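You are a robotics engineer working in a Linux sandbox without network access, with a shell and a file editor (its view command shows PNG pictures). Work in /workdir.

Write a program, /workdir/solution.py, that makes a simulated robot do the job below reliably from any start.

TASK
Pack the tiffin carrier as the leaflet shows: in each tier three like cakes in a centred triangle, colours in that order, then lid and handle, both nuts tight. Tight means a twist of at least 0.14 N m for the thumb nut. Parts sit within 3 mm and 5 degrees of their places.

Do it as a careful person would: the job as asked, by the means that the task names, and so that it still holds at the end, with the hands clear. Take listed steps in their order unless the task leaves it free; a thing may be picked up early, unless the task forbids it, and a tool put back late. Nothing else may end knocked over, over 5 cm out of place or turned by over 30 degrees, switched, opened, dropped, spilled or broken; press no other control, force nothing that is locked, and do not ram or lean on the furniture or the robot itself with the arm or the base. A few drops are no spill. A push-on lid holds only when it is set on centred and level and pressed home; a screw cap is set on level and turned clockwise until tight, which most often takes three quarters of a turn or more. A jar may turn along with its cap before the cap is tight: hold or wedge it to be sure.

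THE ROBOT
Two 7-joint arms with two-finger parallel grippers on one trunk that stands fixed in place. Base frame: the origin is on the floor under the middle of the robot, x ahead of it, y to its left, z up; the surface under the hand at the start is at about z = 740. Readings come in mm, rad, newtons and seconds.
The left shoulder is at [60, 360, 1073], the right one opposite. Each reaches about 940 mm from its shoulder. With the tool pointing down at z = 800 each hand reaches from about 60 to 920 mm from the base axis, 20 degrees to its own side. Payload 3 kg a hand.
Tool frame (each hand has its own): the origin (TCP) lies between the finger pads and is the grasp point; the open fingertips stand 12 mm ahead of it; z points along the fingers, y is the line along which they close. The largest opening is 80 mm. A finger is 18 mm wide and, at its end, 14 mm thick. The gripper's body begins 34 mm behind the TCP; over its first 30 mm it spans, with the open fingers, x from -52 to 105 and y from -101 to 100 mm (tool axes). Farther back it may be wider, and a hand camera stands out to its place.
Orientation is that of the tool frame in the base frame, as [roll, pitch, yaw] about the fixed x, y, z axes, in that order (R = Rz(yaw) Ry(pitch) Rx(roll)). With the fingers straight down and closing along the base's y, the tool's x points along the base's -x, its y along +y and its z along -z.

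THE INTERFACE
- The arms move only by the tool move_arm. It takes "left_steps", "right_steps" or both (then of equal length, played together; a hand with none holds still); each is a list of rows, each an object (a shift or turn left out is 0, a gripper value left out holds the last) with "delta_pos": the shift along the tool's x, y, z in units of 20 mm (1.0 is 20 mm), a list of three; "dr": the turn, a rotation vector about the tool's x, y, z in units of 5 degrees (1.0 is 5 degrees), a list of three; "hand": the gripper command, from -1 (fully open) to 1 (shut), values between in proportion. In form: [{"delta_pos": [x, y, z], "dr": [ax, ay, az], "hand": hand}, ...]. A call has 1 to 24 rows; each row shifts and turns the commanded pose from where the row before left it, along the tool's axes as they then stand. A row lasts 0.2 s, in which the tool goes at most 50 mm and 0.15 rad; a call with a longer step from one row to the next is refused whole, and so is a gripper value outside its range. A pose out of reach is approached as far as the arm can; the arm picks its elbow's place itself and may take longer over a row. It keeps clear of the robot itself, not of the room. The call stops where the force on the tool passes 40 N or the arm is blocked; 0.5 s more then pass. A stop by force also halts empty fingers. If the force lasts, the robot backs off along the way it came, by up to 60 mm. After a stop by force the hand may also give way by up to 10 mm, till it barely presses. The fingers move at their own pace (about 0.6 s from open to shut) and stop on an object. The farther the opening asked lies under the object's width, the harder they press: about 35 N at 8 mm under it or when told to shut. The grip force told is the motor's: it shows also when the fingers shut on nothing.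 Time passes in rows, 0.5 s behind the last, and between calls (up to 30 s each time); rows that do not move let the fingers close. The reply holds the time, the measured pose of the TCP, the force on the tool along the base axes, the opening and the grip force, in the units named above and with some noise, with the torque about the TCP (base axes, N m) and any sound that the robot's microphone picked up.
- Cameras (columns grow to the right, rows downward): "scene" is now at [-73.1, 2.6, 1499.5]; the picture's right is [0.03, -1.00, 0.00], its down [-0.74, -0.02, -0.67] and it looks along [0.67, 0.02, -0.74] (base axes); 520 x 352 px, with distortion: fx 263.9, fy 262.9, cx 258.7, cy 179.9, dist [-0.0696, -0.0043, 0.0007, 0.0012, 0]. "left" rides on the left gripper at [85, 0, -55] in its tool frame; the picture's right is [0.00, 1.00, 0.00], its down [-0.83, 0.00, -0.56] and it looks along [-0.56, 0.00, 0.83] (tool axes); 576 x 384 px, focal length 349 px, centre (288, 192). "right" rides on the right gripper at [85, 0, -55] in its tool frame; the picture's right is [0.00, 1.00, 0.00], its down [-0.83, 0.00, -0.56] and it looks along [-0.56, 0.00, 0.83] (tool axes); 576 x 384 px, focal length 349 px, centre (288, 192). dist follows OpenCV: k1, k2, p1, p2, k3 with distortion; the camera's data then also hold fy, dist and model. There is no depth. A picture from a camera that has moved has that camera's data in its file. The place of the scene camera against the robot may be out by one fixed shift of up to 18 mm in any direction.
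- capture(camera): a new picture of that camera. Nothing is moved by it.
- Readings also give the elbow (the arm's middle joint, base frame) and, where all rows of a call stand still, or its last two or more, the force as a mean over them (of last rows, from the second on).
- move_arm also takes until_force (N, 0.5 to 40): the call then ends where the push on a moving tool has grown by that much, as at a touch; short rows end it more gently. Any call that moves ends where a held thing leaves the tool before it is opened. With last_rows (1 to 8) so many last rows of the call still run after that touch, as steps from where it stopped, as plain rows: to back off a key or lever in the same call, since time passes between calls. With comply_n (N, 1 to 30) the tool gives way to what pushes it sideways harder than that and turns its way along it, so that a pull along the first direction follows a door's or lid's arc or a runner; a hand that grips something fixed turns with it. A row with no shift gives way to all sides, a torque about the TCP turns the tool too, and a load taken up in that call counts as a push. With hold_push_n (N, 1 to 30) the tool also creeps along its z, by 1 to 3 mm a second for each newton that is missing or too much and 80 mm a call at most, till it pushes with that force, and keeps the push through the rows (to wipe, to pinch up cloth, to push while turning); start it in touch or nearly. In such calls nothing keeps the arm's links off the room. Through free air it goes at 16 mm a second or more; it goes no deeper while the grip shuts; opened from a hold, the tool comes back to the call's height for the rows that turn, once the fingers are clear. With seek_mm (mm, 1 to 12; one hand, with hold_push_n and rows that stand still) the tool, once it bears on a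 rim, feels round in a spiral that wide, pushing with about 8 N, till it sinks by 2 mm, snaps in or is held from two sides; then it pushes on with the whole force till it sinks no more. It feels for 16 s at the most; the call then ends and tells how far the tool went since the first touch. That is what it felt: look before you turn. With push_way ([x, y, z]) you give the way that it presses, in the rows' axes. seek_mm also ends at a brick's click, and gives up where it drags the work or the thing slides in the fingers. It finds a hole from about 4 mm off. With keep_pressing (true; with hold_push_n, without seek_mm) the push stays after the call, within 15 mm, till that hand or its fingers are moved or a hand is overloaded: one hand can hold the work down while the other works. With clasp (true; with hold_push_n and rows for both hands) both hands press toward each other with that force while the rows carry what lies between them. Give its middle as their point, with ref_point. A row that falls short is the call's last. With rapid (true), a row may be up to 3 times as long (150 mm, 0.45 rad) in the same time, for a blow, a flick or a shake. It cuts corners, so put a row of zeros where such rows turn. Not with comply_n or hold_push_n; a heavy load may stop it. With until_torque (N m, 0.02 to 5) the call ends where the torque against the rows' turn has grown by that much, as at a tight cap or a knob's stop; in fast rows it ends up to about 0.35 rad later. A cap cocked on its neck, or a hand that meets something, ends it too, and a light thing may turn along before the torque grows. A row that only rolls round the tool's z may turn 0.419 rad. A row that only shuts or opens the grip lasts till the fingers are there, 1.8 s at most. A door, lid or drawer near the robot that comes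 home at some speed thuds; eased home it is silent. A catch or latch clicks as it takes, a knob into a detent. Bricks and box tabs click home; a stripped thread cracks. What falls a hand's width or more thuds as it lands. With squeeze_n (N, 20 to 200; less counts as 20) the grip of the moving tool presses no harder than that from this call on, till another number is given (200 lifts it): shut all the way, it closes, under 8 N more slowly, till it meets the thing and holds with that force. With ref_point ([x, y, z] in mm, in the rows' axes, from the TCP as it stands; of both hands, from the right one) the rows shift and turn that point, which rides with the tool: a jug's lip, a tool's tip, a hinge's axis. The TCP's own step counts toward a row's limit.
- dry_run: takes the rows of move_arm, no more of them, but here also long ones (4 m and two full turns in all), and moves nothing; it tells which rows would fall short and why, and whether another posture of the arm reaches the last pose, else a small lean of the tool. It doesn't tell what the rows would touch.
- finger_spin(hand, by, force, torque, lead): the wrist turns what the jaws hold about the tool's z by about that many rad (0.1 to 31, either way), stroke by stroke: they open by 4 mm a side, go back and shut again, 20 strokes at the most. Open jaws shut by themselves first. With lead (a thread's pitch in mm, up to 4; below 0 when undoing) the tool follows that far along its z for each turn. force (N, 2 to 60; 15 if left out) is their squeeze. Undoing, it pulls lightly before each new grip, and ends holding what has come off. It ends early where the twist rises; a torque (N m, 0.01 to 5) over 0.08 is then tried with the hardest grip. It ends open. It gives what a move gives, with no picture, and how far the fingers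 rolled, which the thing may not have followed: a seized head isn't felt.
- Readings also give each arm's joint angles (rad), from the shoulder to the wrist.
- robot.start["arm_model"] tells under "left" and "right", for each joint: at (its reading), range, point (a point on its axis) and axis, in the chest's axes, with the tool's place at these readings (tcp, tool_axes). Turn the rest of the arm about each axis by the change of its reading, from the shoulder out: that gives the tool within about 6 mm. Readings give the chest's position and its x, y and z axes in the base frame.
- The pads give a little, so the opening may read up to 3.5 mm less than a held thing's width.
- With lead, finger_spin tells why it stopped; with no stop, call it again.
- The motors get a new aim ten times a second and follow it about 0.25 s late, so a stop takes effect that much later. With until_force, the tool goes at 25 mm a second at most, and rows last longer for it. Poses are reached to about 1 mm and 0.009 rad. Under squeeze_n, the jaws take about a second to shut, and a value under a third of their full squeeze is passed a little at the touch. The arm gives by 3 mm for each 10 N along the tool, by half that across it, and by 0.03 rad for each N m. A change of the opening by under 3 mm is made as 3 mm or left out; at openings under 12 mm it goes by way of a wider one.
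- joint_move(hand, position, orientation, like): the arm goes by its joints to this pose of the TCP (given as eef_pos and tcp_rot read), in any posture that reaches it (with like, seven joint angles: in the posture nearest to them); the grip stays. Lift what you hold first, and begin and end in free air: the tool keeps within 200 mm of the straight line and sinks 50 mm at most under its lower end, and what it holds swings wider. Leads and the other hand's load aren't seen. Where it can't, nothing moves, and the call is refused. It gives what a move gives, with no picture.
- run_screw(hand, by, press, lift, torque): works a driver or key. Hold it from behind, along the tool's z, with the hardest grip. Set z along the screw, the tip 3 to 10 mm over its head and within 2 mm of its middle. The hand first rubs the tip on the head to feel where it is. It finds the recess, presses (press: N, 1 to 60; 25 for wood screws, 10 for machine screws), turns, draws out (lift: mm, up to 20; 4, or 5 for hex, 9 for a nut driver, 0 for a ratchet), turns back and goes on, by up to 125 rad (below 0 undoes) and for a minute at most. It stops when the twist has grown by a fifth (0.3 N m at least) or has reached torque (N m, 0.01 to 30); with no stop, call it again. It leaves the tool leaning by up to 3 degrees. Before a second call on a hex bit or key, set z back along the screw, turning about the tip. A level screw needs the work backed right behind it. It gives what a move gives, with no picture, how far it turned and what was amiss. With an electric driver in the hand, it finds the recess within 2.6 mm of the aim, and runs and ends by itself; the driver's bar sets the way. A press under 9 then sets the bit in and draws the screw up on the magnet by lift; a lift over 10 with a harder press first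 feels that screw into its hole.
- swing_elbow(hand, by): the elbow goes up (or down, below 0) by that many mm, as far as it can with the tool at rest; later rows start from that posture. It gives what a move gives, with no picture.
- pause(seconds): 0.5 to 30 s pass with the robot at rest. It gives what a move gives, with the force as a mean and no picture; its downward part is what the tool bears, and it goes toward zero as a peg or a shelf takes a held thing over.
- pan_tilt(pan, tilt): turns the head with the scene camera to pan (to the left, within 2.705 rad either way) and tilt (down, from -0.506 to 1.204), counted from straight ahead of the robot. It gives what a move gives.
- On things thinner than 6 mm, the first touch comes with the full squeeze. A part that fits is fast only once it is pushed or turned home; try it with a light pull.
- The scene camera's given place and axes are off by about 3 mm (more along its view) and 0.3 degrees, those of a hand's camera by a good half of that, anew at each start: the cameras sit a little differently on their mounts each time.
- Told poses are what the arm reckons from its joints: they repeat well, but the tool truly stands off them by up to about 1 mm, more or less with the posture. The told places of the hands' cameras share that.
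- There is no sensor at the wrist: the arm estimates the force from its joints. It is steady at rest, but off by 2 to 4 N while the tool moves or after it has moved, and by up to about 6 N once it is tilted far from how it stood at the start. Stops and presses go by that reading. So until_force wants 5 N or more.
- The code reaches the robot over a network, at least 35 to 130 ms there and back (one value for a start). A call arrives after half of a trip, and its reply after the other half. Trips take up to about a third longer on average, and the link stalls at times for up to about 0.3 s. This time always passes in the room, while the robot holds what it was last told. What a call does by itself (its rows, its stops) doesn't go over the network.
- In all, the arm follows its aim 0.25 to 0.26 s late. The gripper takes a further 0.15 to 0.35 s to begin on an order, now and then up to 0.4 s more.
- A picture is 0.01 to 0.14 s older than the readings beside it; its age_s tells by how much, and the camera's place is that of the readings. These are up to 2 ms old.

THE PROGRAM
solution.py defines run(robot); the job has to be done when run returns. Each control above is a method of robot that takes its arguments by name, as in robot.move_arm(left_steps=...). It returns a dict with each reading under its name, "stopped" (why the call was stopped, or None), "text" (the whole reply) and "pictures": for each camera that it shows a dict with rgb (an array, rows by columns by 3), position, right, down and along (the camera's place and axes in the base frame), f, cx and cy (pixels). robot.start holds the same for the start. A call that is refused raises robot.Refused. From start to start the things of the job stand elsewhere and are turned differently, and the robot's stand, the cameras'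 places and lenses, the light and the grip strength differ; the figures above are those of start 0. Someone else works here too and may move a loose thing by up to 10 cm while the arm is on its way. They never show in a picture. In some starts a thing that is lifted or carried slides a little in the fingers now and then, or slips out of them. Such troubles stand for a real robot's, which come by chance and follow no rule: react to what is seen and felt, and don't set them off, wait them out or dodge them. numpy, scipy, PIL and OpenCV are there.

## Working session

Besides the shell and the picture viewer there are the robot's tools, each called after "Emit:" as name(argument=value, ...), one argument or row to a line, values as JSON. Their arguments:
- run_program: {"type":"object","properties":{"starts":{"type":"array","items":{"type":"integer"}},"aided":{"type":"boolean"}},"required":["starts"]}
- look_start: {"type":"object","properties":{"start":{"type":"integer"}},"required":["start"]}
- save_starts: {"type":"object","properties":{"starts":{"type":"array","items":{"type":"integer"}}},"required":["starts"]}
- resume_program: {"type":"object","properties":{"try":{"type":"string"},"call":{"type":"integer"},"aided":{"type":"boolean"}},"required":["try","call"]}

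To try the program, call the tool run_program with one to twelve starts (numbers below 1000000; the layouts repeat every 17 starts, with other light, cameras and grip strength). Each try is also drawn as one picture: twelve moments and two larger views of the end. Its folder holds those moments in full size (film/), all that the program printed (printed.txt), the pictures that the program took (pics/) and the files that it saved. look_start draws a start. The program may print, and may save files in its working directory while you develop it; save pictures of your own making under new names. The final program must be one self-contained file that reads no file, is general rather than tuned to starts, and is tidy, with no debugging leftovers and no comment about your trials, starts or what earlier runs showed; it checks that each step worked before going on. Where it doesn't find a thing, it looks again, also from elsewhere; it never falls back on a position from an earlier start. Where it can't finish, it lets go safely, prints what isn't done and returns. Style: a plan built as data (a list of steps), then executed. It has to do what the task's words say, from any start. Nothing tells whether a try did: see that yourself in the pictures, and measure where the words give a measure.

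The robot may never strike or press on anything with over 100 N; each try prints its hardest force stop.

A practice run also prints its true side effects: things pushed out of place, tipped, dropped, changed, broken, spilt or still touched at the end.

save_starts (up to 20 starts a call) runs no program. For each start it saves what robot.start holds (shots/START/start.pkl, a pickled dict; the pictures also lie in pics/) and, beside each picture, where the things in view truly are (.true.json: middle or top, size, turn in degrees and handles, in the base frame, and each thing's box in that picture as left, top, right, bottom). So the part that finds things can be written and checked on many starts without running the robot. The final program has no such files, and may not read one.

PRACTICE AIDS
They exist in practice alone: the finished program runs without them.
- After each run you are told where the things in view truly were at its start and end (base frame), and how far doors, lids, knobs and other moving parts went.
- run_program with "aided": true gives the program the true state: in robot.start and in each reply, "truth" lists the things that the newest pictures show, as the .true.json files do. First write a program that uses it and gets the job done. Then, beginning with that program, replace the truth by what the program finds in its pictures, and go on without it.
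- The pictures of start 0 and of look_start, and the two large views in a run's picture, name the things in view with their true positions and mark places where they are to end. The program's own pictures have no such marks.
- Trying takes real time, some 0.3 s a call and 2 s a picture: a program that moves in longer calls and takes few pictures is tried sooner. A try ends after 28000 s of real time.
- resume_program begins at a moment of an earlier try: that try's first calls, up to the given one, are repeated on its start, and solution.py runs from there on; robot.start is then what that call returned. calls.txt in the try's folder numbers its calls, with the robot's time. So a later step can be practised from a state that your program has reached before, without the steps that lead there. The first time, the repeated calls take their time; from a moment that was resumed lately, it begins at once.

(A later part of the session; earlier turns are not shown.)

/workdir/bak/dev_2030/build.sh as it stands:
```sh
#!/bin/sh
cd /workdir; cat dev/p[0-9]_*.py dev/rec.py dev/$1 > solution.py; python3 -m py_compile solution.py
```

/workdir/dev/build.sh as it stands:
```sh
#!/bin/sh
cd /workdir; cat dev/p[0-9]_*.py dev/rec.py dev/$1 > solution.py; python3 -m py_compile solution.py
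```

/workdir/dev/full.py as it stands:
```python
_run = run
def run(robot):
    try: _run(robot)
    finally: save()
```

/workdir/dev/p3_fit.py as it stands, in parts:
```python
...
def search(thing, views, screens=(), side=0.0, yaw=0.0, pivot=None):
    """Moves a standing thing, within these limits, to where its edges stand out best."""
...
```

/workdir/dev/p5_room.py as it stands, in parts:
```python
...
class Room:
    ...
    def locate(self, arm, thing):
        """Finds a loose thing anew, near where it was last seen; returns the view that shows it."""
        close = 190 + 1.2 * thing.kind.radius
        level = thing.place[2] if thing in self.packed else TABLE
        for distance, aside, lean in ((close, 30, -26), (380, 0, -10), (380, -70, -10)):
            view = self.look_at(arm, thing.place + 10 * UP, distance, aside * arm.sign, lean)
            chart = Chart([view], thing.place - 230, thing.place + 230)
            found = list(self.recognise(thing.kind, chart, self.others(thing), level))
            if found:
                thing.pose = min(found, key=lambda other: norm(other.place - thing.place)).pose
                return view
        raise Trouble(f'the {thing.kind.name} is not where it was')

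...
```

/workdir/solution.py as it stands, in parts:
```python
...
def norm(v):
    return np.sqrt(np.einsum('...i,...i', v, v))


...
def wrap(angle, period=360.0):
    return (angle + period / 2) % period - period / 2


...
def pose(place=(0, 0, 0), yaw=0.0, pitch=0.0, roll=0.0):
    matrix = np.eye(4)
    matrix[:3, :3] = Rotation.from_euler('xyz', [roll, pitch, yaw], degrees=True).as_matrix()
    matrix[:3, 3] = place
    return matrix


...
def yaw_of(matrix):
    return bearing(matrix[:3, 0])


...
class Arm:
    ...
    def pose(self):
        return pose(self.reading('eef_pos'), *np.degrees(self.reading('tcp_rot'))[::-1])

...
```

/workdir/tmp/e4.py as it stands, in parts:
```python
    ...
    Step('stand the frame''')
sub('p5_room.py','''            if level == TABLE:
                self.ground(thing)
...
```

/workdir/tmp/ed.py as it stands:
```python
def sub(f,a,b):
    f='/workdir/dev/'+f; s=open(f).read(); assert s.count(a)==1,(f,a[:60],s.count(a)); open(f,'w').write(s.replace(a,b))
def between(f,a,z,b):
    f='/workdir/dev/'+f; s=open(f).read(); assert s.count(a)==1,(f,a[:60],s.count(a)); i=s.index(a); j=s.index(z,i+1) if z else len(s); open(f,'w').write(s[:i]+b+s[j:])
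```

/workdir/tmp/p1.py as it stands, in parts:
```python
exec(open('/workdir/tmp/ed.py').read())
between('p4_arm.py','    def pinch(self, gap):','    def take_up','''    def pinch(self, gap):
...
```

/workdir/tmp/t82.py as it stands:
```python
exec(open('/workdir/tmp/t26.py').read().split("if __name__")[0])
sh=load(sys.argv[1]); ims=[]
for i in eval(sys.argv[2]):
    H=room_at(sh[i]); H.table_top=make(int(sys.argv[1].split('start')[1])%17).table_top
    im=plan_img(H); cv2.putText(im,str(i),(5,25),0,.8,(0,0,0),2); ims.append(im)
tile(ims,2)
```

```bash
cd /workdir; awk '$2>128 && $2<166' runs/059_start30/log.txt | cut -c1-200; sed -n 13,32p runs/059_start30/notes.txt | cut -c1-200; python3 tmp/t82.py 059_start30 "[22,31,40,49]"
```

```text
[21] 129.9 l move_arm n4   -> [728.1 188.3 858.1] h 21.6 t 14.0 F [-0.4 -1.9  1.6] M [ 0.26 -0.09 -0.04] gap 80.0 grip 0.1  <left joints allow a turn about the tool's z of: [4.712, -1.571]>
[21] 131.1 l move_arm n3   -> [727.8 188.5 812. ] h 22.0 t 13.6 F [ 0.3 -0.2  1.8] M [ 0.08  0.12 -0.02] gap 80.0 grip 0.1  <left joints allow a turn about the tool's z of: [4.712, -1.571]>
[21] 132.5 l move_arm n2 [24.0]  -> [727.7 188.6 811.9] h 22.0 t 13.6 F [ 0.2 -0.1  1.9] M [ 0.09  0.12 -0.03] gap 24.2 grip 0.0  <left joints allow a turn about the tool's z of: [4.712, -1.571]>
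[22] 134.2 l move_arm n4   -> [727.9 188.5 790.1] h 21.5 t 13.7 F [-1.3  0.   0.7] M [ 0.01 -0.17  0.05] gap 24.2 grip 0.0  <left joints allow a turn about the tool's z of: [4.712, -1.745]>
[22] 137.0 l move_arm n11  {'until_force': 8} -> [728.3 188.5 762.7] h 21.5 t 13.8 F [-0.3 -1.1 -0.1] M [ 0.13 -0.08 -0.1 ] gap 24.2 grip 0.1  <left joints allow a turn about the tool's z of: [4.712, 
[22] 138.4 l move_arm n6  {'until_force': 6} -> [728.6 188.3 762.2] h 21.7 t 13.7 F [-2.3 -0.3  0.7] M [ 0.07 -0.13 -0.05] gap 24.2 grip 0.0 stopped in row 4 (left hand): the force on the tool changed
[22] 140.0 l move_arm n2 [0.0]  -> [728.8 188.4 762.3] h 22.0 t 14.1 F [-1.7 -0.5  1.4] M [ 0.25 -0.2   0.13] gap 4.0 grip 44.2  <left joints allow a turn about the tool's z of: [4.712, -1.745]>
[22] 141.0 l move_arm n2   -> [728.8 188.4 762.3] h 22.0 t 14.1 F [-1.5 -0.5  1.1] M [ 0.24 -0.19  0.15] gap 4.0 grip 44.1  <left joints allow a turn about the tool's z of: [4.712, -1.745]>
[22] 143.0 l move_arm n3   -> [718.2 192.6 763.1] h 16.8 t 14.0 F [-1.1 -1.3  0.8] M [ 0.21 -0.06 -0.09] gap 4.0 grip 43.7  <left joints allow a turn about the tool's z of: [4.538, -1.745]>
[22] 144.2 l move_arm n3   -> [707.4 195.1 762.7] h 12.0 t 14.0 F [-0.8 -1.8  0.3] M [0.26 0.01 0.01] gap 4.0 grip 44.3  <left joints allow a turn about the tool's z of: [4.538, -1.92]>
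[22] 145.4 l move_arm n3   -> [697.4 198.9 762.9] h 7.0 t 14.1 F [-0.2  0.6  1.9] M [ 0.22 -0.17  0.08] gap 3.8 grip 43.6  <left joints allow a turn about the tool's z of: [4.363, -2.094]>
[22] 146.6 l move_arm n3   -> [687.5 200.7 763. ] h 1.8 t 14.0 F [ 0.  -2.4  0.4] M [ 0.36 -0.09  0.02] gap 4.0 grip 44.1  <left joints allow a turn about the tool's z of: [4.363, -2.269]>
[22] 147.8 l move_arm n3   -> [676.8 202.3 762.9] h -2.8 t 14.1 F [-2.5 -1.4  0. ] M [ 0.33 -0.35 -0.17] gap 3.8 grip 43.5  <left joints allow a turn about the tool's z of: [4.363, -2.269]>
[22] 149.8 l move_arm n3   -> [667.  204.6 763.1] h -8.3 t 14.4 F [ 1.8 -1.1  1.9] M [0.28 0.03 0.08] gap 3.8 grip 44.1  <left joints allow a turn about the tool's z of: [4.189, -2.443]>
[22] 151.0 l move_arm n3   -> [656.4 205.  763.8] h -13.3 t 14.1 F [ 1.3 -0.7  4. ] M [ 0.17 -0.02  0.12] gap 3.7 grip 44.1  <left joints allow a turn about the tool's z of: [4.189, -2.443]>
[22] 152.2 l move_arm n3   -> [646.4 205.8 764.8] h -18.2 t 14.3 F [ 2.9 -1.2  4.7] M [ 0.25 -0.05  0.03] gap 3.5 grip 44.0  <left joints allow a turn about the tool's z of: [4.189, -2.618]>
[22] 153.4 l move_arm n3   -> [637.1 206.1 766.2] h -23.8 t 13.8 F [ 4.5 -0.1 15.1] M [ 0.24  0.04 -0.04] gap 2.9 grip 43.8  <left joints allow a turn about the tool's z of: [4.014, -2.793]>
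[22] 155.7 l move_arm n2 [24.0]  -> [636.8 206.2 766.5] h -23.8 t 13.8 F [-0.2 -0.7  0. ] M [0.13 0.09 0.  ] gap 23.7 grip 0.0  <left joints allow a turn about the tool's z of: [4.014, -2.793]>
[22] 157.2 l move_arm n5   -> [633.6 206.2 804.4] h -23.8 t 14.2 F [-1.2 -1.   0.7] M [ 0.16 -0.06 -0.05] gap 23.7 grip 0.0  <left joints allow a turn about the tool's z of: [4.014, -2.793]>
[22] 158.5 l move_arm n3   -> [633.4 205.5 854. ] h -23.8 t 14.2 F [-1.5 -1.5  0.8] M [ 0.11 -0.14 -0.04] gap 23.7 grip 0.1  <left joints allow a turn about the tool's z of: [4.014, -2.793]>
[22] 161.7 l move_arm n13   -> [ 449.   518.8 1110.5] h 0.0 t 0.2 F [-1.9  0.2 -0.3] M [-0.03 -0.13  0.01] gap 23.7 grip 0.1  <left joints allow a turn about the tool's z of: [4.189, -3.316]>
[22] 163.5 l move_arm n2 [80.0]  -> [ 449.2  518.9 1110.6] h 0.4 t 0.2 F [-0.5  0.  -0.6] M [-0.03 -0.09 -0.04] gap 80.0 grip 0.2  <left joints allow a turn about the tool's z of: [4.189, -3.316]>
[22] 164.9 l move_arm n4   -> [ 469.6  449.9 1105.2] h 0.1 t 18.1 F [-1.1 -0.6  1. ] M [ 0.14 -0.02 -0.03] gap 80.0 grip 0.1  <left joints allow a turn about the tool's z of: [3.491, -3.316]>
TROUBLE 157.2 the left arm did not arrive
TROUBLE 197.8 the frame cannot be slid as planned
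TROUBLE 238.1 the frame cannot be slid as planned
[50] 286s r under gap 24.3 grip 0.2 Fz -0.6 frame [621.14 144.24 740.  ] yaw -34.4 in hand [ -0.05 -64.32  70.9 ] tilt 0.1 sup 0.96/1060
        frame [621.37 144.41 740.56] yaw -35.0 in hand [ -0.06 -64.61  70.33] tilt 0.0 sup 1.00/130
[50] 293s r taken gap 4.2 grip 44.2 Fz 1.5 frame [621.23 144.33 740.  ] yaw -34.3 in hand [ -0.31 -63.08  20.93] tilt 0.0 sup 0.96/1060
        4.54
[56] 328s l mount gap 80.0 grip 0.1 Fz 0.1 [-2.16  0.32  0.25 -0.22  0.06  0.11]
        frame [621.35 123.64 740.5 ] yaw 146.7  tilt 0.1 sup 0.96/2412
[61] 355s r mount gap 80.0 grip 0.1 Fz 0.1 [-1.92 -0.28  1.61 -0.01  0.21 -0.05]
        frame [620.74 124.13 740.6 ] yaw 146.7  tilt 0.1 sup 0.97/2355
[61] 355s l fill gap 80.0 grip 0.1 Fz 0.7 green tier
        []
        0
[63] 376s l carrier gap 80.0 grip 0.0 Fz 1.2 frame [620.98 123.83 740.43] yaw -33.2  tilt 0.1 sup 0.97/1059
[65] 391s l under gap 25.9 grip 0.1 Fz 0.5 green tier [781.07 322.88 740.  ] yaw 94.6 in hand [-0.61 63.27 87.26] tilt 0.0 sup 0.99/1078
        green tier [781.24 323.23 740.47] yaw 94.6 in hand [-0.21 63.29 86.79] tilt 0.0 sup 0.98/245
[65] 397s l taken gap 2.6 grip 44.0 Fz -0.6 green tier [781.17 323.07 740.  ] yaw 94.6 in hand [ 1.03 62.6  36.8 ] tilt 0.0 sup 0.99/1078
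        8.99
[66] 404s l sight gap 2.6 grip 44.1 Fz -0.6 green tier [621.59 123.03 938.42] yaw 146.8 in hand [ 1.03 62.6  36.8 ] tilt 0.2 sup 0.99/1078
```

View /workdir/tmp/s.png

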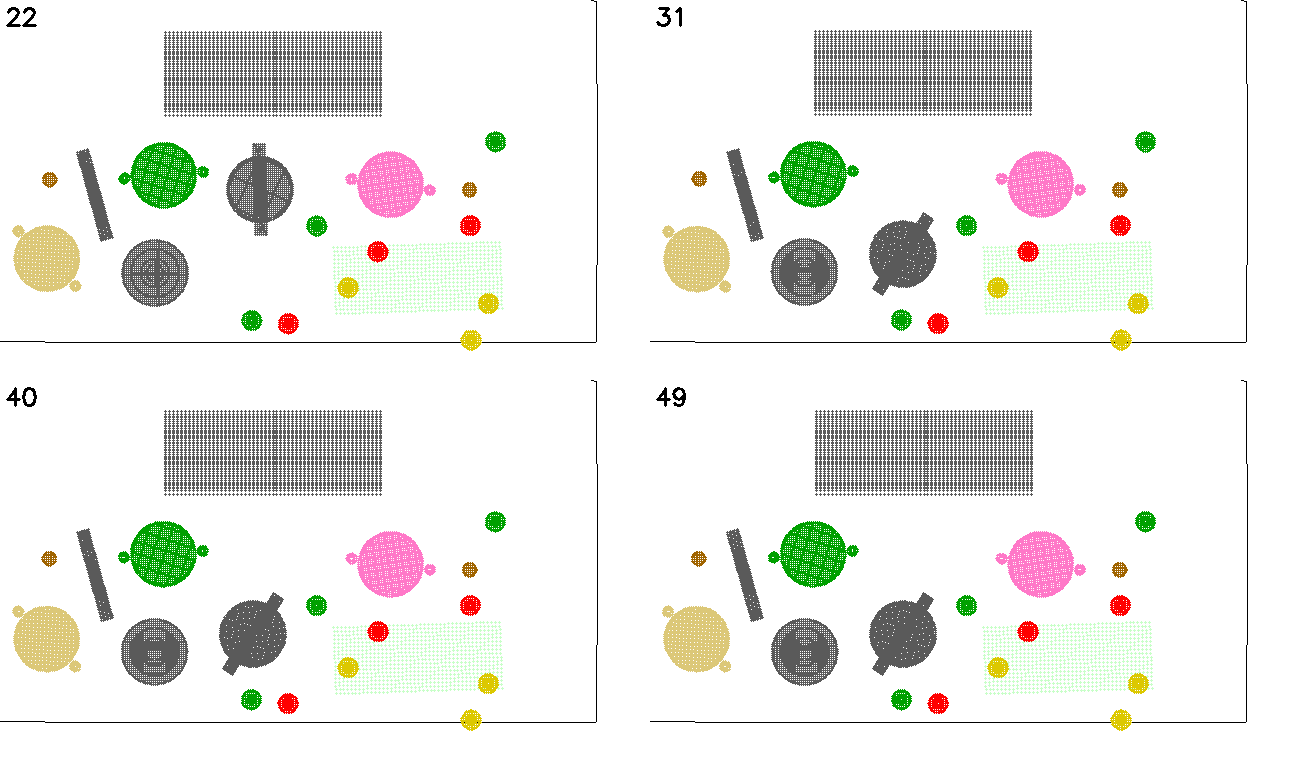

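```bash
cd /workdir; cat > tmp/t96.py <<'EOF'
import glob,re,sys,numpy as np
np.set_printoptions(suppress=True,precision=1,linewidth=200)
for f in sorted(glob.glob('/workdir/runs/%s_start*/log.txt'%sys.argv[1])):
    cur=[]
    for l in open(f):
        m=re.search(r'-> \[([^\]]*)\] h (\S+) t (\S+) F \[([^\]]*)\] M \[([^\]]*)\] gap (\S+) grip (\S+)',l)
        if not m: continue
        p=np.array(m[1].split(),float); F=np.array(m[4].split(),float); g=float(m[6])
        if 1.5<g<6 and p[2]<772 and float(m[7])>10: cur.append((p[2],F[2],g,float(m[3]),np.hypot(*F[:2])))
        else:
            if len(cur)>3: c=np.array(cur); print(f.split('/')[3],'tilt %.0f'%c[0,3],'z',c[:,0]-c[0,0],'Fz',c[:,1].round(0),'gap %.1f %.1f Fxy %.0f'%(c[0,2],c[-1,2],c[:,4].max()))
            cur=[]
EOF
python3 tmp/t96.py "05[589]"
```

```text
055_start23 tilt 0 z [0.  0.  0.1 0.3 0.3 0.3] Fz [ 2.  2.  0. -2. -4. -0.] gap 4.1 3.9 Fxy 3
055_start35 tilt 0 z [0.  0.  0.4 0.7 0.7] Fz [-1. -1. -1.  0.  0.] gap 4.0 4.0 Fxy 2
055_start36 tilt 0 z [0.  0.  1.3 0.9 0.8 0.3] Fz [ 1.  1. -1. -1.  3. -1.] gap 4.3 4.3 Fxy 3
055_start37 tilt 0 z [ 0.   0.   0.7  0.3  0.4 -0.2  0. ] Fz [ 1.  1. -1.  0. -0.  1.  0.] gap 4.3 4.4 Fxy 4
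055_start37 tilt 0 z [0.  0.  0.2 0.8 0.4 0.3] Fz [ 2.  1. -1.  0. -1. -0.] gap 4.2 4.3 Fxy 2
055_start37 tilt 14 z [ 0.   0.   0.   0.3  1.   0.1  0.  -0.1 -0.2] Fz [-1. -1.  2.  0. -1.  1.  1.  1.  0.] gap 3.1 2.9 Fxy 3
055_start58 tilt 14 z [0.  0.  1.  0.7 0.1] Fz [ 0.  0. -2. -2.  0.] gap 4.2 4.2 Fxy 3
058_start37 tilt 0 z [0.  0.  1.2 0.4 0.9 0.1 0.6 0.7 0.1] Fz [-0. -0. -1.  1. -0. -1. -1.  0. -1.] gap 4.3 4.3 Fxy 3
058_start37 tilt 0 z [0.  0.  1.1 0.8 0.2 1.1 0.6] Fz [ 2.  2. -0. -1. -1.  1. -0.] gap 4.3 4.2 Fxy 3
058_start37 tilt 0 z [ 0.   0.  -0.3  1.2  0.8  0.1  0.8  0.6  0.7  0.2  0.5  0.6  0.6] Fz [-1. -1. -1. -0. -1. -1.  1. -0.  1.  1. -0.  0.  1.] gap 4.3 4.3 Fxy 4
058_start38 tilt 0 z [0.  0.  0.5 0.6 0.7 0.8 0.8 0.8] Fz [ 1.  1. -2. -2.  0.  1.  1.  0.] gap 4.2 4.2 Fxy 3
058_start54 tilt 0 z [0.  0.  1.3 0.5 0.9 0.6 0.3 0.5 0.6 0.4] Fz [ 0.  0.  0. -0.  0. -1.  1.  2. -1.  0.] gap 4.4 4.2 Fxy 3
058_start54 tilt 0 z [0.  0.  0.1 0.3 0.3 1.4 0.4] Fz [-1. -1. -3. -2. -3. -3. -3.] gap 4.4 4.4 Fxy 1
058_start54 tilt 0 z [0.  0.  1.  0.2 0.2 0.4 0.3 0.2 1.  0.2 0.5 0.2 0.5] Fz [-0. -0. -2. -0. -0. -2.  0. -1. -3. -0. -3. -2. -2.] gap 4.4 4.4 Fxy 3
058_start63 tilt 14 z [0.  0.  0.2 1.4 0.6 0.5 0.3 0.4] Fz [-0. -0. -1. -1. -0. -1.  0. -0.] gap 3.2 2.7 Fxy 4
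059_start30 tilt 14 z [0.  0.  0.8 0.4 0.6 0.7 0.6 0.8 1.5 2.5 3.9] Fz [ 1.  1.  1.  0.  2.  0.  0.  2.  4.  5. 15.] gap 4.0 2.9 Fxy 5
059_start30 tilt 0 z [0.  0.  0.  0.1] Fz [ 2.  2. -2.  0.] gap 4.2 4.2 Fxy 2
059_start31 tilt 0 z [0.  0.  0.9 1.  0.5] Fz [1. 1. 1. 1. 1.] gap 4.1 4.1 Fxy 2
059_start32 tilt 0 z [0.  0.  0.4 0.9 0.9 1.1] Fz [0. 0. 1. 1. 1. 1.] gap 4.2 4.2 Fxy 3
059_start33 tilt 0 z [0.  0.  0.8 0.9] Fz [ 0.  0. -2. -0.] gap 4.2 4.2 Fxy 1
059_start55 tilt 0 z [0.  0.  1.5 0.4 0.4 0.6 0.5 0.7 1. ] Fz [-1. -1. -4. -3. -4. -2. -3. -3. -2.] gap 4.4 4.4 Fxy 2
059_start71 tilt 0 z [0.  0.  1.2 0.8 0.6 1.  1.3 0.7 1.1] Fz [ 2.  1. -2. -1. -1. -0.  0.  1. -1.] gap 4.1 4.1 Fxy 3
059_start71 tilt 0 z [0.  0.  0.1 0.1 0.7 0.3 0.8 0.6] Fz [ 2.  2. -1. -2. -2. -1. -1. -2.] gap 4.2 4.1 Fxy 3
059_start71 tilt 0 z [0.  0.  0.8 0.7 0.2 0.5] Fz [ 1.  1. -0. -1.  0.  1.] gap 4.1 4.1 Fxy 2
```

```bash
cd /workdir; cat > tmp/e.py <<'EOF'
exec(open('/workdir/tmp/ed.py').read())
sub('p5_room.py','''                thing.pose = min(found, key=lambda other: norm(other.place - thing.place)).pose
''','''                where = min(found, key=lambda other: norm(other.place - thing.place)).pose
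                reversed_ends = abs(wrap(yaw_of(where) - yaw_of(thing.pose))) > 90
                thing.pose = where @ pose(yaw=thing.kind.period * reversed_ends)
''')
EOF
python3 tmp/e.py; sh dev/build.sh full.py; python3 -m pyflakes solution.py 2>/dev/null | head
```

```text
(no output)
```

Emit:
run_program(
  starts=[102,103,104,105,106,107,108,109,110,111],
)

```text
start 102: the program ran to its end; ended at 1801 s after 807 calls; force stops 0; side effects: none; picture: runs/064_start102/film.png
truly, at the start (base frame, mm): tiffin frame middle [643.0, 101.0, 830.0], turned -92.0 degrees; tiffin tier middle [695.0, 310.0, 763.0], turned -78.0 degrees; ang ku cake middle [422.0, 40.0, 751.0], turned -162.0 degrees; ang ku cake middle [785.0, -260.0, 751.0], turned -114.0 degrees; ang ku cake middle [414.0, -215.0, 751.0], turned -58.0 degrees; tiffin tier middle [718.0, -113.0, 763.0], turned -94.0 degrees; pandan cup cake middle [573.0, -229.0, 757.0], turned -112.0 degrees; pandan cup cake middle [417.0, -132.0, 751.0], turned 4.0 degrees; pandan cup cake middle [685.0, -339.0, 751.0], turned 87.0 degrees; tiffin tier middle [828.0, 552.0, 763.0], turned -171.0 degrees; apam cake middle [416.0, 145.0, 753.0], turned 149.0 degrees; apam cake middle [717.0, -273.0, 753.0], turned 84.0 degrees; apam cake middle [537.0, -60.0, 759.0], turned -111.0 degrees; tiffin lid middle [493.0, 315.0, 755.0], turned -117.0 degrees; tiffin handle middle [503.0, 95.0, 762.0], turned -110.0 degrees; thumb nut middle [859.0, 350.0, 747.0], turned 42.0 degrees
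truly, at the end (base frame, mm): tiffin frame middle [643.0, 100.0, 830.0], turned -92.0 degrees; tiffin tier middle [643.0, 101.0, 771.0], turned -92.0 degrees; tiffin tier middle [643.0, 100.0, 813.0], turned -93.0 degrees; tiffin tier middle [643.0, 101.0, 855.0], turned 88.0 degrees; tiffin lid middle [644.0, 102.0, 889.0], turned -139.0 degrees; tiffin handle middle [643.0, 99.0, 926.0], turned -92.0 degrees; thumb nut middle [646.0, 179.0, 917.0], turned -11.0 degrees; thumb nut middle [639.0, 21.0, 917.0], turned 124.0 degrees
The carrier is packed.

start 103: the program ran to its end; ended at 1944 s after 871 calls; force stops 1, the hardest at 40 N; side effects: none; picture: runs/064_start103/film.png
truly, at the start (base frame, mm): tiffin frame middle [671.0, 48.0, 830.0], turned -77.0 degrees; tiffin tier middle [686.0, 250.0, 763.0], turned 178.0 degrees; ang ku cake middle [559.0, -221.0, 757.0], turned -50.0 degrees; ang ku cake middle [836.0, -362.0, 751.0], turned -113.0 degrees; ang ku cake middle [713.0, -333.0, 751.0], turned -42.0 degrees; tiffin tier middle [726.0, -187.0, 763.0], turned 30.0 degrees; pandan cup cake middle [485.0, -227.0, 757.0], turned -2.0 degrees; pandan cup cake middle [798.0, -46.0, 751.0], turned -70.0 degrees; pandan cup cake middle [467.0, -339.0, 757.0], turned 141.0 degrees; tiffin tier middle [739.0, 509.0, 763.0], turned -29.0 degrees; apam cake middle [462.0, 119.0, 753.0], turned 110.0 degrees; apam cake middle [512.0, -457.0, 753.0], turned 128.0 degrees; apam cake middle [719.0, -426.0, 753.0], turned -77.0 degrees; tiffin lid middle [502.0, 284.0, 755.0], turned -81.0 degrees; tiffin handle middle [528.0, 42.0, 762.0], turned -82.0 degrees; thumb nut middle [735.0, 348.0, 747.0], turned 106.0 degrees
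truly, at the end (base frame, mm): tiffin frame middle [626.0, 86.0, 830.0], turned -80.0 degrees; tiffin tier middle [626.0, 86.0, 771.0], turned 100.0 degrees; tiffin tier middle [627.0, 86.0, 813.0], turned 100.0 degrees; tiffin tier middle [626.0, 86.0, 855.0], turned -80.0 degrees; tiffin lid middle [626.0, 86.0, 889.0], turned -111.0 degrees; tiffin handle middle [627.0, 86.0, 926.0], turned -80.0 degrees; thumb nut middle [612.0, 164.0, 917.0], turned 105.0 degrees; thumb nut middle [640.0, 8.0, 917.0], turned 57.0 degrees
stand the frame within reach: the left fingers stopped: stopped in row 1 (left hand): the force on the tool passed its limit at 40 N (the readings are from after the stop); the commanded pose is now the measured one
The carrier is packed.

start 104: the program ran to its end; ended at 2047 s after 941 calls; force stops 0; side effects: none; picture: runs/064_start104/film.png
truly, at the start (base frame, mm): tiffin frame middle [677.0, -11.0, 830.0], turned -90.0 degrees; tiffin tier middle [809.0, 202.0, 763.0], turned -93.0 degrees; ang ku cake middle [820.0, -49.0, 751.0], turned 128.0 degrees; ang ku cake middle [586.0, -247.0, 757.0], turned 162.0 degrees; ang ku cake middle [466.0, -213.0, 751.0], turned -148.0 degrees; tiffin tier middle [835.0, -278.0, 763.0], turned 91.0 degrees; pandan cup cake middle [715.0, -227.0, 751.0], turned 158.0 degrees; pandan cup cake middle [704.0, -154.0, 751.0], turned -8.0 degrees; pandan cup cake middle [479.0, -372.0, 751.0], turned 136.0 degrees; tiffin tier middle [573.0, 405.0, 763.0], turned -34.0 degrees; apam cake middle [494.0, -12.0, 753.0], turned 30.0 degrees; apam cake middle [832.0, -447.0, 753.0], turned 44.0 degrees; apam cake middle [574.0, -354.0, 759.0], turned -90.0 degrees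; tiffin lid middle [579.0, 209.0, 755.0], turned -80.0 degrees; tiffin handle middle [579.0, -13.0, 762.0], turned -93.0 degrees; thumb nut middle [863.0, 337.0, 747.0], turned 151.0 degrees
truly, at the end (base frame, mm): tiffin frame middle [600.0, 8.0, 830.0], turned -80.0 degrees; tiffin tier middle [601.0, 8.0, 771.0], turned -80.0 degrees; tiffin tier middle [600.0, 8.0, 813.0], turned 100.0 degrees; tiffin tier middle [600.0, 7.0, 855.0], turned -80.0 degrees; tiffin lid middle [600.0, 6.0, 889.0], turned -90.0 degrees; tiffin handle middle [601.0, 9.0, 926.0], turned -80.0 degrees; thumb nut middle [613.0, -70.0, 917.0], turned 113.0 degrees; thumb nut middle [587.0, 86.0, 917.0], turned 29.0 degrees
first thumb nut: the carrier is not where it was
The carrier is packed.

start 105: the program ran to its end; ended at 3602 s after 1855 calls; force stops 2, the hardest at 40 N; side effects: none; picture: runs/064_start105/film.png
truly, at the start (base frame, mm): tiffin frame middle [761.0, 92.0, 830.0], turned -88.0 degrees; tiffin tier middle [811.0, 326.0, 763.0], turned 4.0 degrees; ang ku cake middle [525.0, -186.0, 751.0], turned -134.0 degrees; ang ku cake middle [540.0, -92.0, 754.0], turned 90.0 degrees; ang ku cake middle [609.0, -64.0, 757.0], turned 110.0 degrees; tiffin tier middle [850.0, -154.0, 763.0], turned -7.0 degrees; pandan cup cake middle [809.0, -271.0, 751.0], turned 151.0 degrees; pandan cup cake middle [872.0, 22.0, 751.0], turned -144.0 degrees; pandan cup cake middle [603.0, -175.0, 757.0], turned -107.0 degrees; tiffin tier middle [788.0, 557.0, 763.0], turned -101.0 degrees; apam cake middle [601.0, -343.0, 759.0], turned 25.0 degrees; apam cake middle [547.0, 71.0, 753.0], turned -128.0 degrees; apam cake middle [757.0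, -377.0, 753.0], turned -94.0 degrees; tiffin lid middle [600.0, 304.0, 755.0], turned -79.0 degrees; tiffin handle middle [616.0, 95.0, 762.0], turned -88.0 degrees; thumb nut middle [898.0, 168.0, 747.0], turned 61.0 degrees
truly, at the end (base frame, mm): tiffin frame middle [638.0, 73.0, 830.0], turned -30.0 degrees; tiffin tier middle [637.0, 72.0, 771.0], turned -30.0 degrees; tiffin tier middle [638.0, 73.0, 813.0], turned -30.0 degrees; tiffin tier middle [637.0, 74.0, 855.0], turned -30.0 degrees; tiffin lid middle [637.0, 74.0, 889.0], turned -69.0 degrees; tiffin handle middle [638.0, 73.0, 926.0], turned -29.0 degrees; thumb nut middle [570.0, 113.0, 917.0], turned 159.0 degrees; thumb nut middle [693.0, 40.0, 921.0], turned 42.0 degrees
stand the frame within reach: there is no way to fetch the green cake
stand the frame within reach: the right fingers stopped: stopped in row 1 (right hand): the force on the tool passed its limit at 40 N (the readings are from after the stop); the commanded pose is now the measured one
stand the frame within reach: the right arm stopped short: stopped in row 4 (right hand): the held thing left the tool; the commanded pose is now the measured one
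stand the frame within reach: the left arm stopped short: stopped in row 3 (left hand): the force on the tool passed its limit at 40 N (the readings are from after the stop); the commanded pose is now the measured one
lid: the left arm stopped short: stopped in row 4 (left hand): the held thing left the tool; the commanded pose is now the measured one
second thumb nut: the thumb nut is not seen on its rod
second thumb nut: not found: thumb nut
second thumb nut: not found: thumb nut
second thumb nut: not found: thumb nut
second thumb nut: not found: thumb nut
second thumb nut: not found: thumb nut
second thumb nut: not found: thumb nut
second thumb nut: not found: thumb nut
Not done: second thumb nut

start 106: the program ran to its end; ended at 2015 s after 950 calls; force stops 0; side effects: none; picture: runs/064_start106/film.png
truly, at the start (base frame, mm): tiffin frame middle [676.0, -6.0, 830.0], turned -89.0 degrees; tiffin tier middle [721.0, 197.0, 763.0], turned -84.0 degrees; ang ku cake middle [503.0, 63.0, 751.0], turned 6.0 degrees; ang ku cake middle [603.0, -373.0, 757.0], turned 85.0 degrees; ang ku cake middle [514.0, -457.0, 755.0], turned 28.0 degrees; tiffin tier middle [750.0, -215.0, 763.0], turned -98.0 degrees; pandan cup cake middle [854.0, -466.0, 751.0], turned -83.0 degrees; pandan cup cake middle [833.0, 16.0, 751.0], turned 0.0 degrees; pandan cup cake middle [469.0, -381.0, 751.0], turned -46.0 degrees; tiffin tier middle [596.0, 472.0, 763.0], turned 117.0 degrees; apam cake middle [891.0, -298.0, 753.0], turned 83.0 degrees; apam cake middle [556.0, -272.0, 759.0], turned -90.0 degrees; apam cake middle [646.0, -501.0, 753.0], turned 157.0 degrees; tiffin lid middle [548.0, 224.0, 755.0], turned 78.0 degrees; tiffin handle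 middle [569.0, 37.0, 762.0], turned -80.0 degrees; thumb nut middle [895.0, 336.0, 747.0], turned 43.0 degrees
truly, at the end (base frame, mm): tiffin frame middle [555.0, -5.0, 830.0], turned -90.0 degrees; tiffin tier middle [555.0, -3.0, 771.0], turned -90.0 degrees; tiffin tier middle [555.0, -5.0, 813.0], turned -89.0 degrees; tiffin tier middle [555.0, -4.0, 855.0], turned 90.0 degrees; tiffin lid middle [555.0, -4.0, 889.0], turned 48.0 degrees; tiffin handle middle [554.0, -4.0, 926.0], turned -89.0 degrees; thumb nut middle [556.0, -84.0, 917.0], turned -48.0 degrees; thumb nut middle [555.0, 74.0, 917.0], turned 25.0 degrees
The carrier is packed.

start 107: the program ran to its end; ended at 1844 s after 854 calls; force stops 0; side effects: none; picture: runs/064_start107/film.png
truly, at the start (base frame, mm): tiffin frame middle [653.0, 120.0, 830.0], turned 180.0 degrees; tiffin tier middle [726.0, 321.0, 763.0], turned -86.0 degrees; ang ku cake middle [668.0, -325.0, 751.0], turned 134.0 degrees; ang ku cake middle [448.0, 138.0, 751.0], turned -92.0 degrees; ang ku cake middle [447.0, 30.0, 751.0], turned -4.0 degrees; tiffin tier middle [829.0, -245.0, 763.0], turned -66.0 degrees; pandan cup cake middle [530.0, -311.0, 757.0], turned 79.0 degrees; pandan cup cake middle [466.0, -322.0, 757.0], turned 115.0 degrees; pandan cup cake middle [554.0, -185.0, 757.0], turned 33.0 degrees; tiffin tier middle [606.0, 537.0, 763.0], turned -172.0 degrees; apam cake middle [648.0, -403.0, 753.0], turned 129.0 degrees; apam cake middle [410.0, -139.0, 753.0], turned -100.0 degrees; apam cake middle [571.0, -26.0, 759.0], turned -141.0 degrees; tiffin lid middle [534.0, 345.0, 755.0], turned -70.0 degrees; tiffin handle middle [517.0, 118.0, 762.0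], turned -91.0 degrees; thumb nut middle [766.0, 498.0, 747.0], turned -115.0 degrees
truly, at the end (base frame, mm): tiffin frame middle [631.0, 120.0, 830.0], turned -136.0 degrees; tiffin tier middle [631.0, 121.0, 771.0], turned -137.0 degrees; tiffin tier middle [631.0, 119.0, 813.0], turned -137.0 degrees; tiffin tier middle [631.0, 121.0, 855.0], turned 43.0 degrees; tiffin lid middle [632.0, 121.0, 889.0], turned -87.0 degrees; tiffin handle middle [632.0, 120.0, 926.0], turned -136.0 degrees; thumb nut middle [688.0, 175.0, 917.0], turned 138.0 degrees; thumb nut middle [574.0, 66.0, 917.0], turned -33.0 degrees
The carrier is packed.

start 108: the program ran to its end; ended at 1941 s after 880 calls; force stops 0; side effects: none; picture: runs/064_start108/film.png
truly, at the start (base frame, mm): tiffin frame middle [697.0, 47.0, 830.0], turned -15.0 degrees; tiffin tier middle [778.0, 249.0, 763.0], turned -85.0 degrees; ang ku cake middle [472.0, -281.0, 751.0], turned 85.0 degrees; ang ku cake middle [477.0, -194.0, 751.0], turned -178.0 degrees; ang ku cake middle [753.0, -340.0, 751.0], turned -171.0 degrees; tiffin tier middle [811.0, -171.0, 763.0], turned 91.0 degrees; pandan cup cake middle [598.0, -254.0, 757.0], turned -48.0 degrees; pandan cup cake middle [646.0, -341.0, 757.0], turned 156.0 degrees; pandan cup cake middle [670.0, -444.0, 756.0], turned -56.0 degrees; tiffin tier middle [627.0, 471.0, 763.0], turned 109.0 degrees; apam cake middle [512.0, -54.0, 753.0], turned 126.0 degrees; apam cake middle [498.0, 87.0, 753.0], turned 56.0 degrees; apam cake middle [574.0, -389.0, 759.0], turned -99.0 degrees; tiffin lid middle [566.0, 250.0, 755.0], turned -69.0 degrees; tiffin handle middle [565.0, 55.0, 762.0], turned -90.0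 degrees; thumb nut middle [877.0, 469.0, 747.0], turned -176.0 degrees
truly, at the end (base frame, mm): tiffin frame middle [677.0, 48.0, 830.0], turned -60.0 degrees; tiffin tier middle [677.0, 48.0, 771.0], turned -60.0 degrees; tiffin tier middle [678.0, 49.0, 813.0], turned 120.0 degrees; tiffin tier middle [677.0, 47.0, 855.0], turned 120.0 degrees; tiffin lid middle [677.0, 47.0, 889.0], turned -79.0 degrees; tiffin handle middle [676.0, 48.0, 926.0], turned 121.0 degrees; thumb nut middle [717.0, -20.0, 917.0], turned 146.0 degrees; thumb nut middle [638.0, 116.0, 917.0], turned -57.0 degrees
The carrier is packed.

start 109: the program ran to its end; ended at 1903 s after 893 calls; force stops 0; side effects: none; picture: runs/064_start109/film.png
truly, at the start (base frame, mm): tiffin frame middle [708.0, 16.0, 830.0], turned -5.0 degrees; tiffin tier middle [683.0, 197.0, 763.0], turned -177.0 degrees; ang ku cake middle [529.0, -157.0, 757.0], turned 79.0 degrees; ang ku cake middle [723.0, -341.0, 751.0], turned 35.0 degrees; ang ku cake middle [417.0, -227.0, 751.0], turned 75.0 degrees; tiffin tier middle [756.0, -192.0, 763.0], turned 175.0 degrees; pandan cup cake middle [431.0, -337.0, 751.0], turned -153.0 degrees; pandan cup cake middle [443.0, -39.0, 751.0], turned -3.0 degrees; pandan cup cake middle [496.0, -307.0, 757.0], turned -69.0 degrees; tiffin tier middle [569.0, 528.0, 763.0], turned -27.0 degrees; apam cake middle [582.0, -262.0, 759.0], turned -163.0 degrees; apam cake middle [676.0, -418.0, 753.0], turned 179.0 degrees; apam cake middle [498.0, -399.0, 759.0], turned -59.0 degrees; tiffin lid middle [482.0, 315.0, 755.0], turned -171.0 degrees; tiffin handle middle [491.0, 105.0, 762.0], turned 92.0 degrees; thumb nut middle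 [784.0, 300.0, 747.0], turned 82.0 degrees
truly, at the end (base frame, mm): tiffin frame middle [667.0, 35.0, 830.0], turned -5.0 degrees; tiffin tier middle [667.0, 34.0, 771.0], turned -6.0 degrees; tiffin tier middle [667.0, 35.0, 813.0], turned -5.0 degrees; tiffin tier middle [668.0, 35.0, 855.0], turned -5.0 degrees; tiffin lid middle [668.0, 35.0, 889.0], turned 163.0 degrees; tiffin handle middle [667.0, 35.0, 926.0], turned 175.0 degrees; thumb nut middle [588.0, 42.0, 917.0], turned 109.0 degrees; thumb nut middle [745.0, 28.0, 917.0], turned 6.0 degrees
handle: the left arm stopped short: stopped in row 9 (left hand): the held thing left the tool; the commanded pose is now the measured one
The carrier is packed.

start 110: the program ran to its end; ended at 1878 s after 818 calls; force stops 0; side effects: none; picture: runs/064_start110/film.png
truly, at the start (base frame, mm): tiffin frame middle [649.0, -11.0, 830.0], turned -92.0 degrees; tiffin tier middle [793.0, 213.0, 763.0], turned 140.0 degrees; ang ku cake middle [793.0, 65.0, 751.0], turned 78.0 degrees; ang ku cake middle [548.0, -241.0, 757.0], turned 91.0 degrees; ang ku cake middle [685.0, -365.0, 751.0], turned -42.0 degrees; tiffin tier middle [806.0, -217.0, 763.0], turned 152.0 degrees; pandan cup cake middle [483.0, -166.0, 751.0], turned -155.0 degrees; pandan cup cake middle [466.0, -272.0, 751.0], turned -78.0 degrees; pandan cup cake middle [798.0, -464.0, 751.0], turned 105.0 degrees; tiffin tier middle [568.0, 436.0, 763.0], turned 164.0 degrees; apam cake middle [585.0, -430.0, 759.0], turned -123.0 degrees; apam cake middle [648.0, -166.0, 758.0], turned 143.0 degrees; apam cake middle [477.0, -339.0, 753.0], turned -78.0 degrees; tiffin lid middle [546.0, 211.0, 755.0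], turned -102.0 degrees; tiffin handle middle [509.0, 8.0, 762.0], turned 102.0 degrees; thumb nut middle [728.0, 354.0, 747.0], turned 43.0 degrees
truly, at the end (base frame, mm): tiffin frame middle [649.0, -11.0, 830.0], turned -93.0 degrees; tiffin tier middle [650.0, -11.0, 771.0], turned 87.0 degrees; tiffin tier middle [649.0, -11.0, 813.0], turned 87.0 degrees; tiffin tier middle [649.0, -11.0, 855.0], turned 87.0 degrees; tiffin lid middle [649.0, -13.0, 889.0], turned -126.0 degrees; tiffin handle middle [649.0, -12.0, 926.0], turned 88.0 degrees; thumb nut middle [653.0, 68.0, 917.0], turned 16.0 degrees; thumb nut middle [645.0, -90.0, 917.0], turned -123.0 degrees
The carrier is packed.

start 111: the program ran to its end; ended at 1695 s after 676 calls; force stops 0; side effects: none; picture: runs/064_start111/film.png
truly, at the start (base frame, mm): tiffin frame middle [673.0, 144.0, 830.0], turned -88.0 degrees; tiffin tier middle [769.0, 387.0, 763.0], turned -73.0 degrees; ang ku cake middle [817.0, 166.0, 751.0], turned 42.0 degrees; ang ku cake middle [472.0, -8.0, 751.0], turned 99.0 degrees; ang ku cake middle [669.0, -240.0, 751.0], turned -160.0 degrees; tiffin tier middle [790.0, -78.0, 763.0], turned -169.0 degrees; pandan cup cake middle [482.0, 216.0, 751.0], turned -25.0 degrees; pandan cup cake middle [495.0, 80.0, 751.0], turned -129.0 degrees; pandan cup cake middle [483.0, -231.0, 751.0], turned 157.0 degrees; tiffin tier middle [661.0, 607.0, 763.0], turned 99.0 degrees; apam cake middle [590.0, -289.0, 759.0], turned -54.0 degrees; apam cake middle [518.0, -292.0, 759.0], turned -109.0 degrees; apam cake middle [730.0, -220.0, 753.0], turned -81.0 degrees; tiffin lid middle [573.0, 365.0, 755.0], turned -86.0 degrees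; tiffin handle middle [559.0, 165.0, 762.0], turned -96.0 degrees; thumb nut middle [876.0, 101.0, 747.0], turned 21.0 degrees
truly, at the end (base frame, mm): tiffin frame middle [610.0, 123.0, 830.0], turned -43.0 degrees; tiffin tier middle [610.0, 125.0, 774.0], turned -43.0 degrees; ang ku cake middle [741.0, 299.0, 751.0], turned 49.0 degrees; ang ku cake middle [585.0, 130.0, 770.0], turned 105.0 degrees; ang ku cake middle [617.0, 99.0, 768.0], turned -51.0 degrees; tiffin tier middle [540.0, 700.0, 763.0], turned -124.0 degrees; pandan cup cake middle [482.0, 216.0, 751.0], turned -25.0 degrees; pandan cup cake middle [495.0, 80.0, 751.0], turned -129.0 degrees; pandan cup cake middle [483.0, -231.0, 751.0], turned 157.0 degrees; tiffin tier middle [661.0, 607.0, 763.0], turned 99.0 degrees; apam cake middle [590.0, -289.0, 759.0], turned -54.0 degrees; apam cake middle [518.0, -292.0, 759.0], turned -109.0 degrees; apam cake middle [730.0, -220.0, 753.0], turned -81.0 degrees; tiffin lid middle [581.0, 419.0, 755.0], turned -86.0 degrees; tiffin handle middle [541.0, 519.0, 762.0], turned 174.0 degrees; thumb nut middle [740.0, -20.0, 747.0], turned 31.0 degrees
three red cakes: the carrier is not where it was
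three red cakes: there is no way to fetch the red cake
three red cakes: there is no way to fetch the red cake
three red cakes: there is no way to fetch the red cake
three red cakes: there is no way to fetch the red cake
three red cakes: there is no way to fetch the red cake
three red cakes: there is no way to fetch the red cake
three red cakes: there is no way to fetch the red cake
Not done: three red cakes, pink tier onto the rods, three green cakes, cream tier onto the rods, three yellow cakes, lid, handle, first thumb nut, second thumb nut
```

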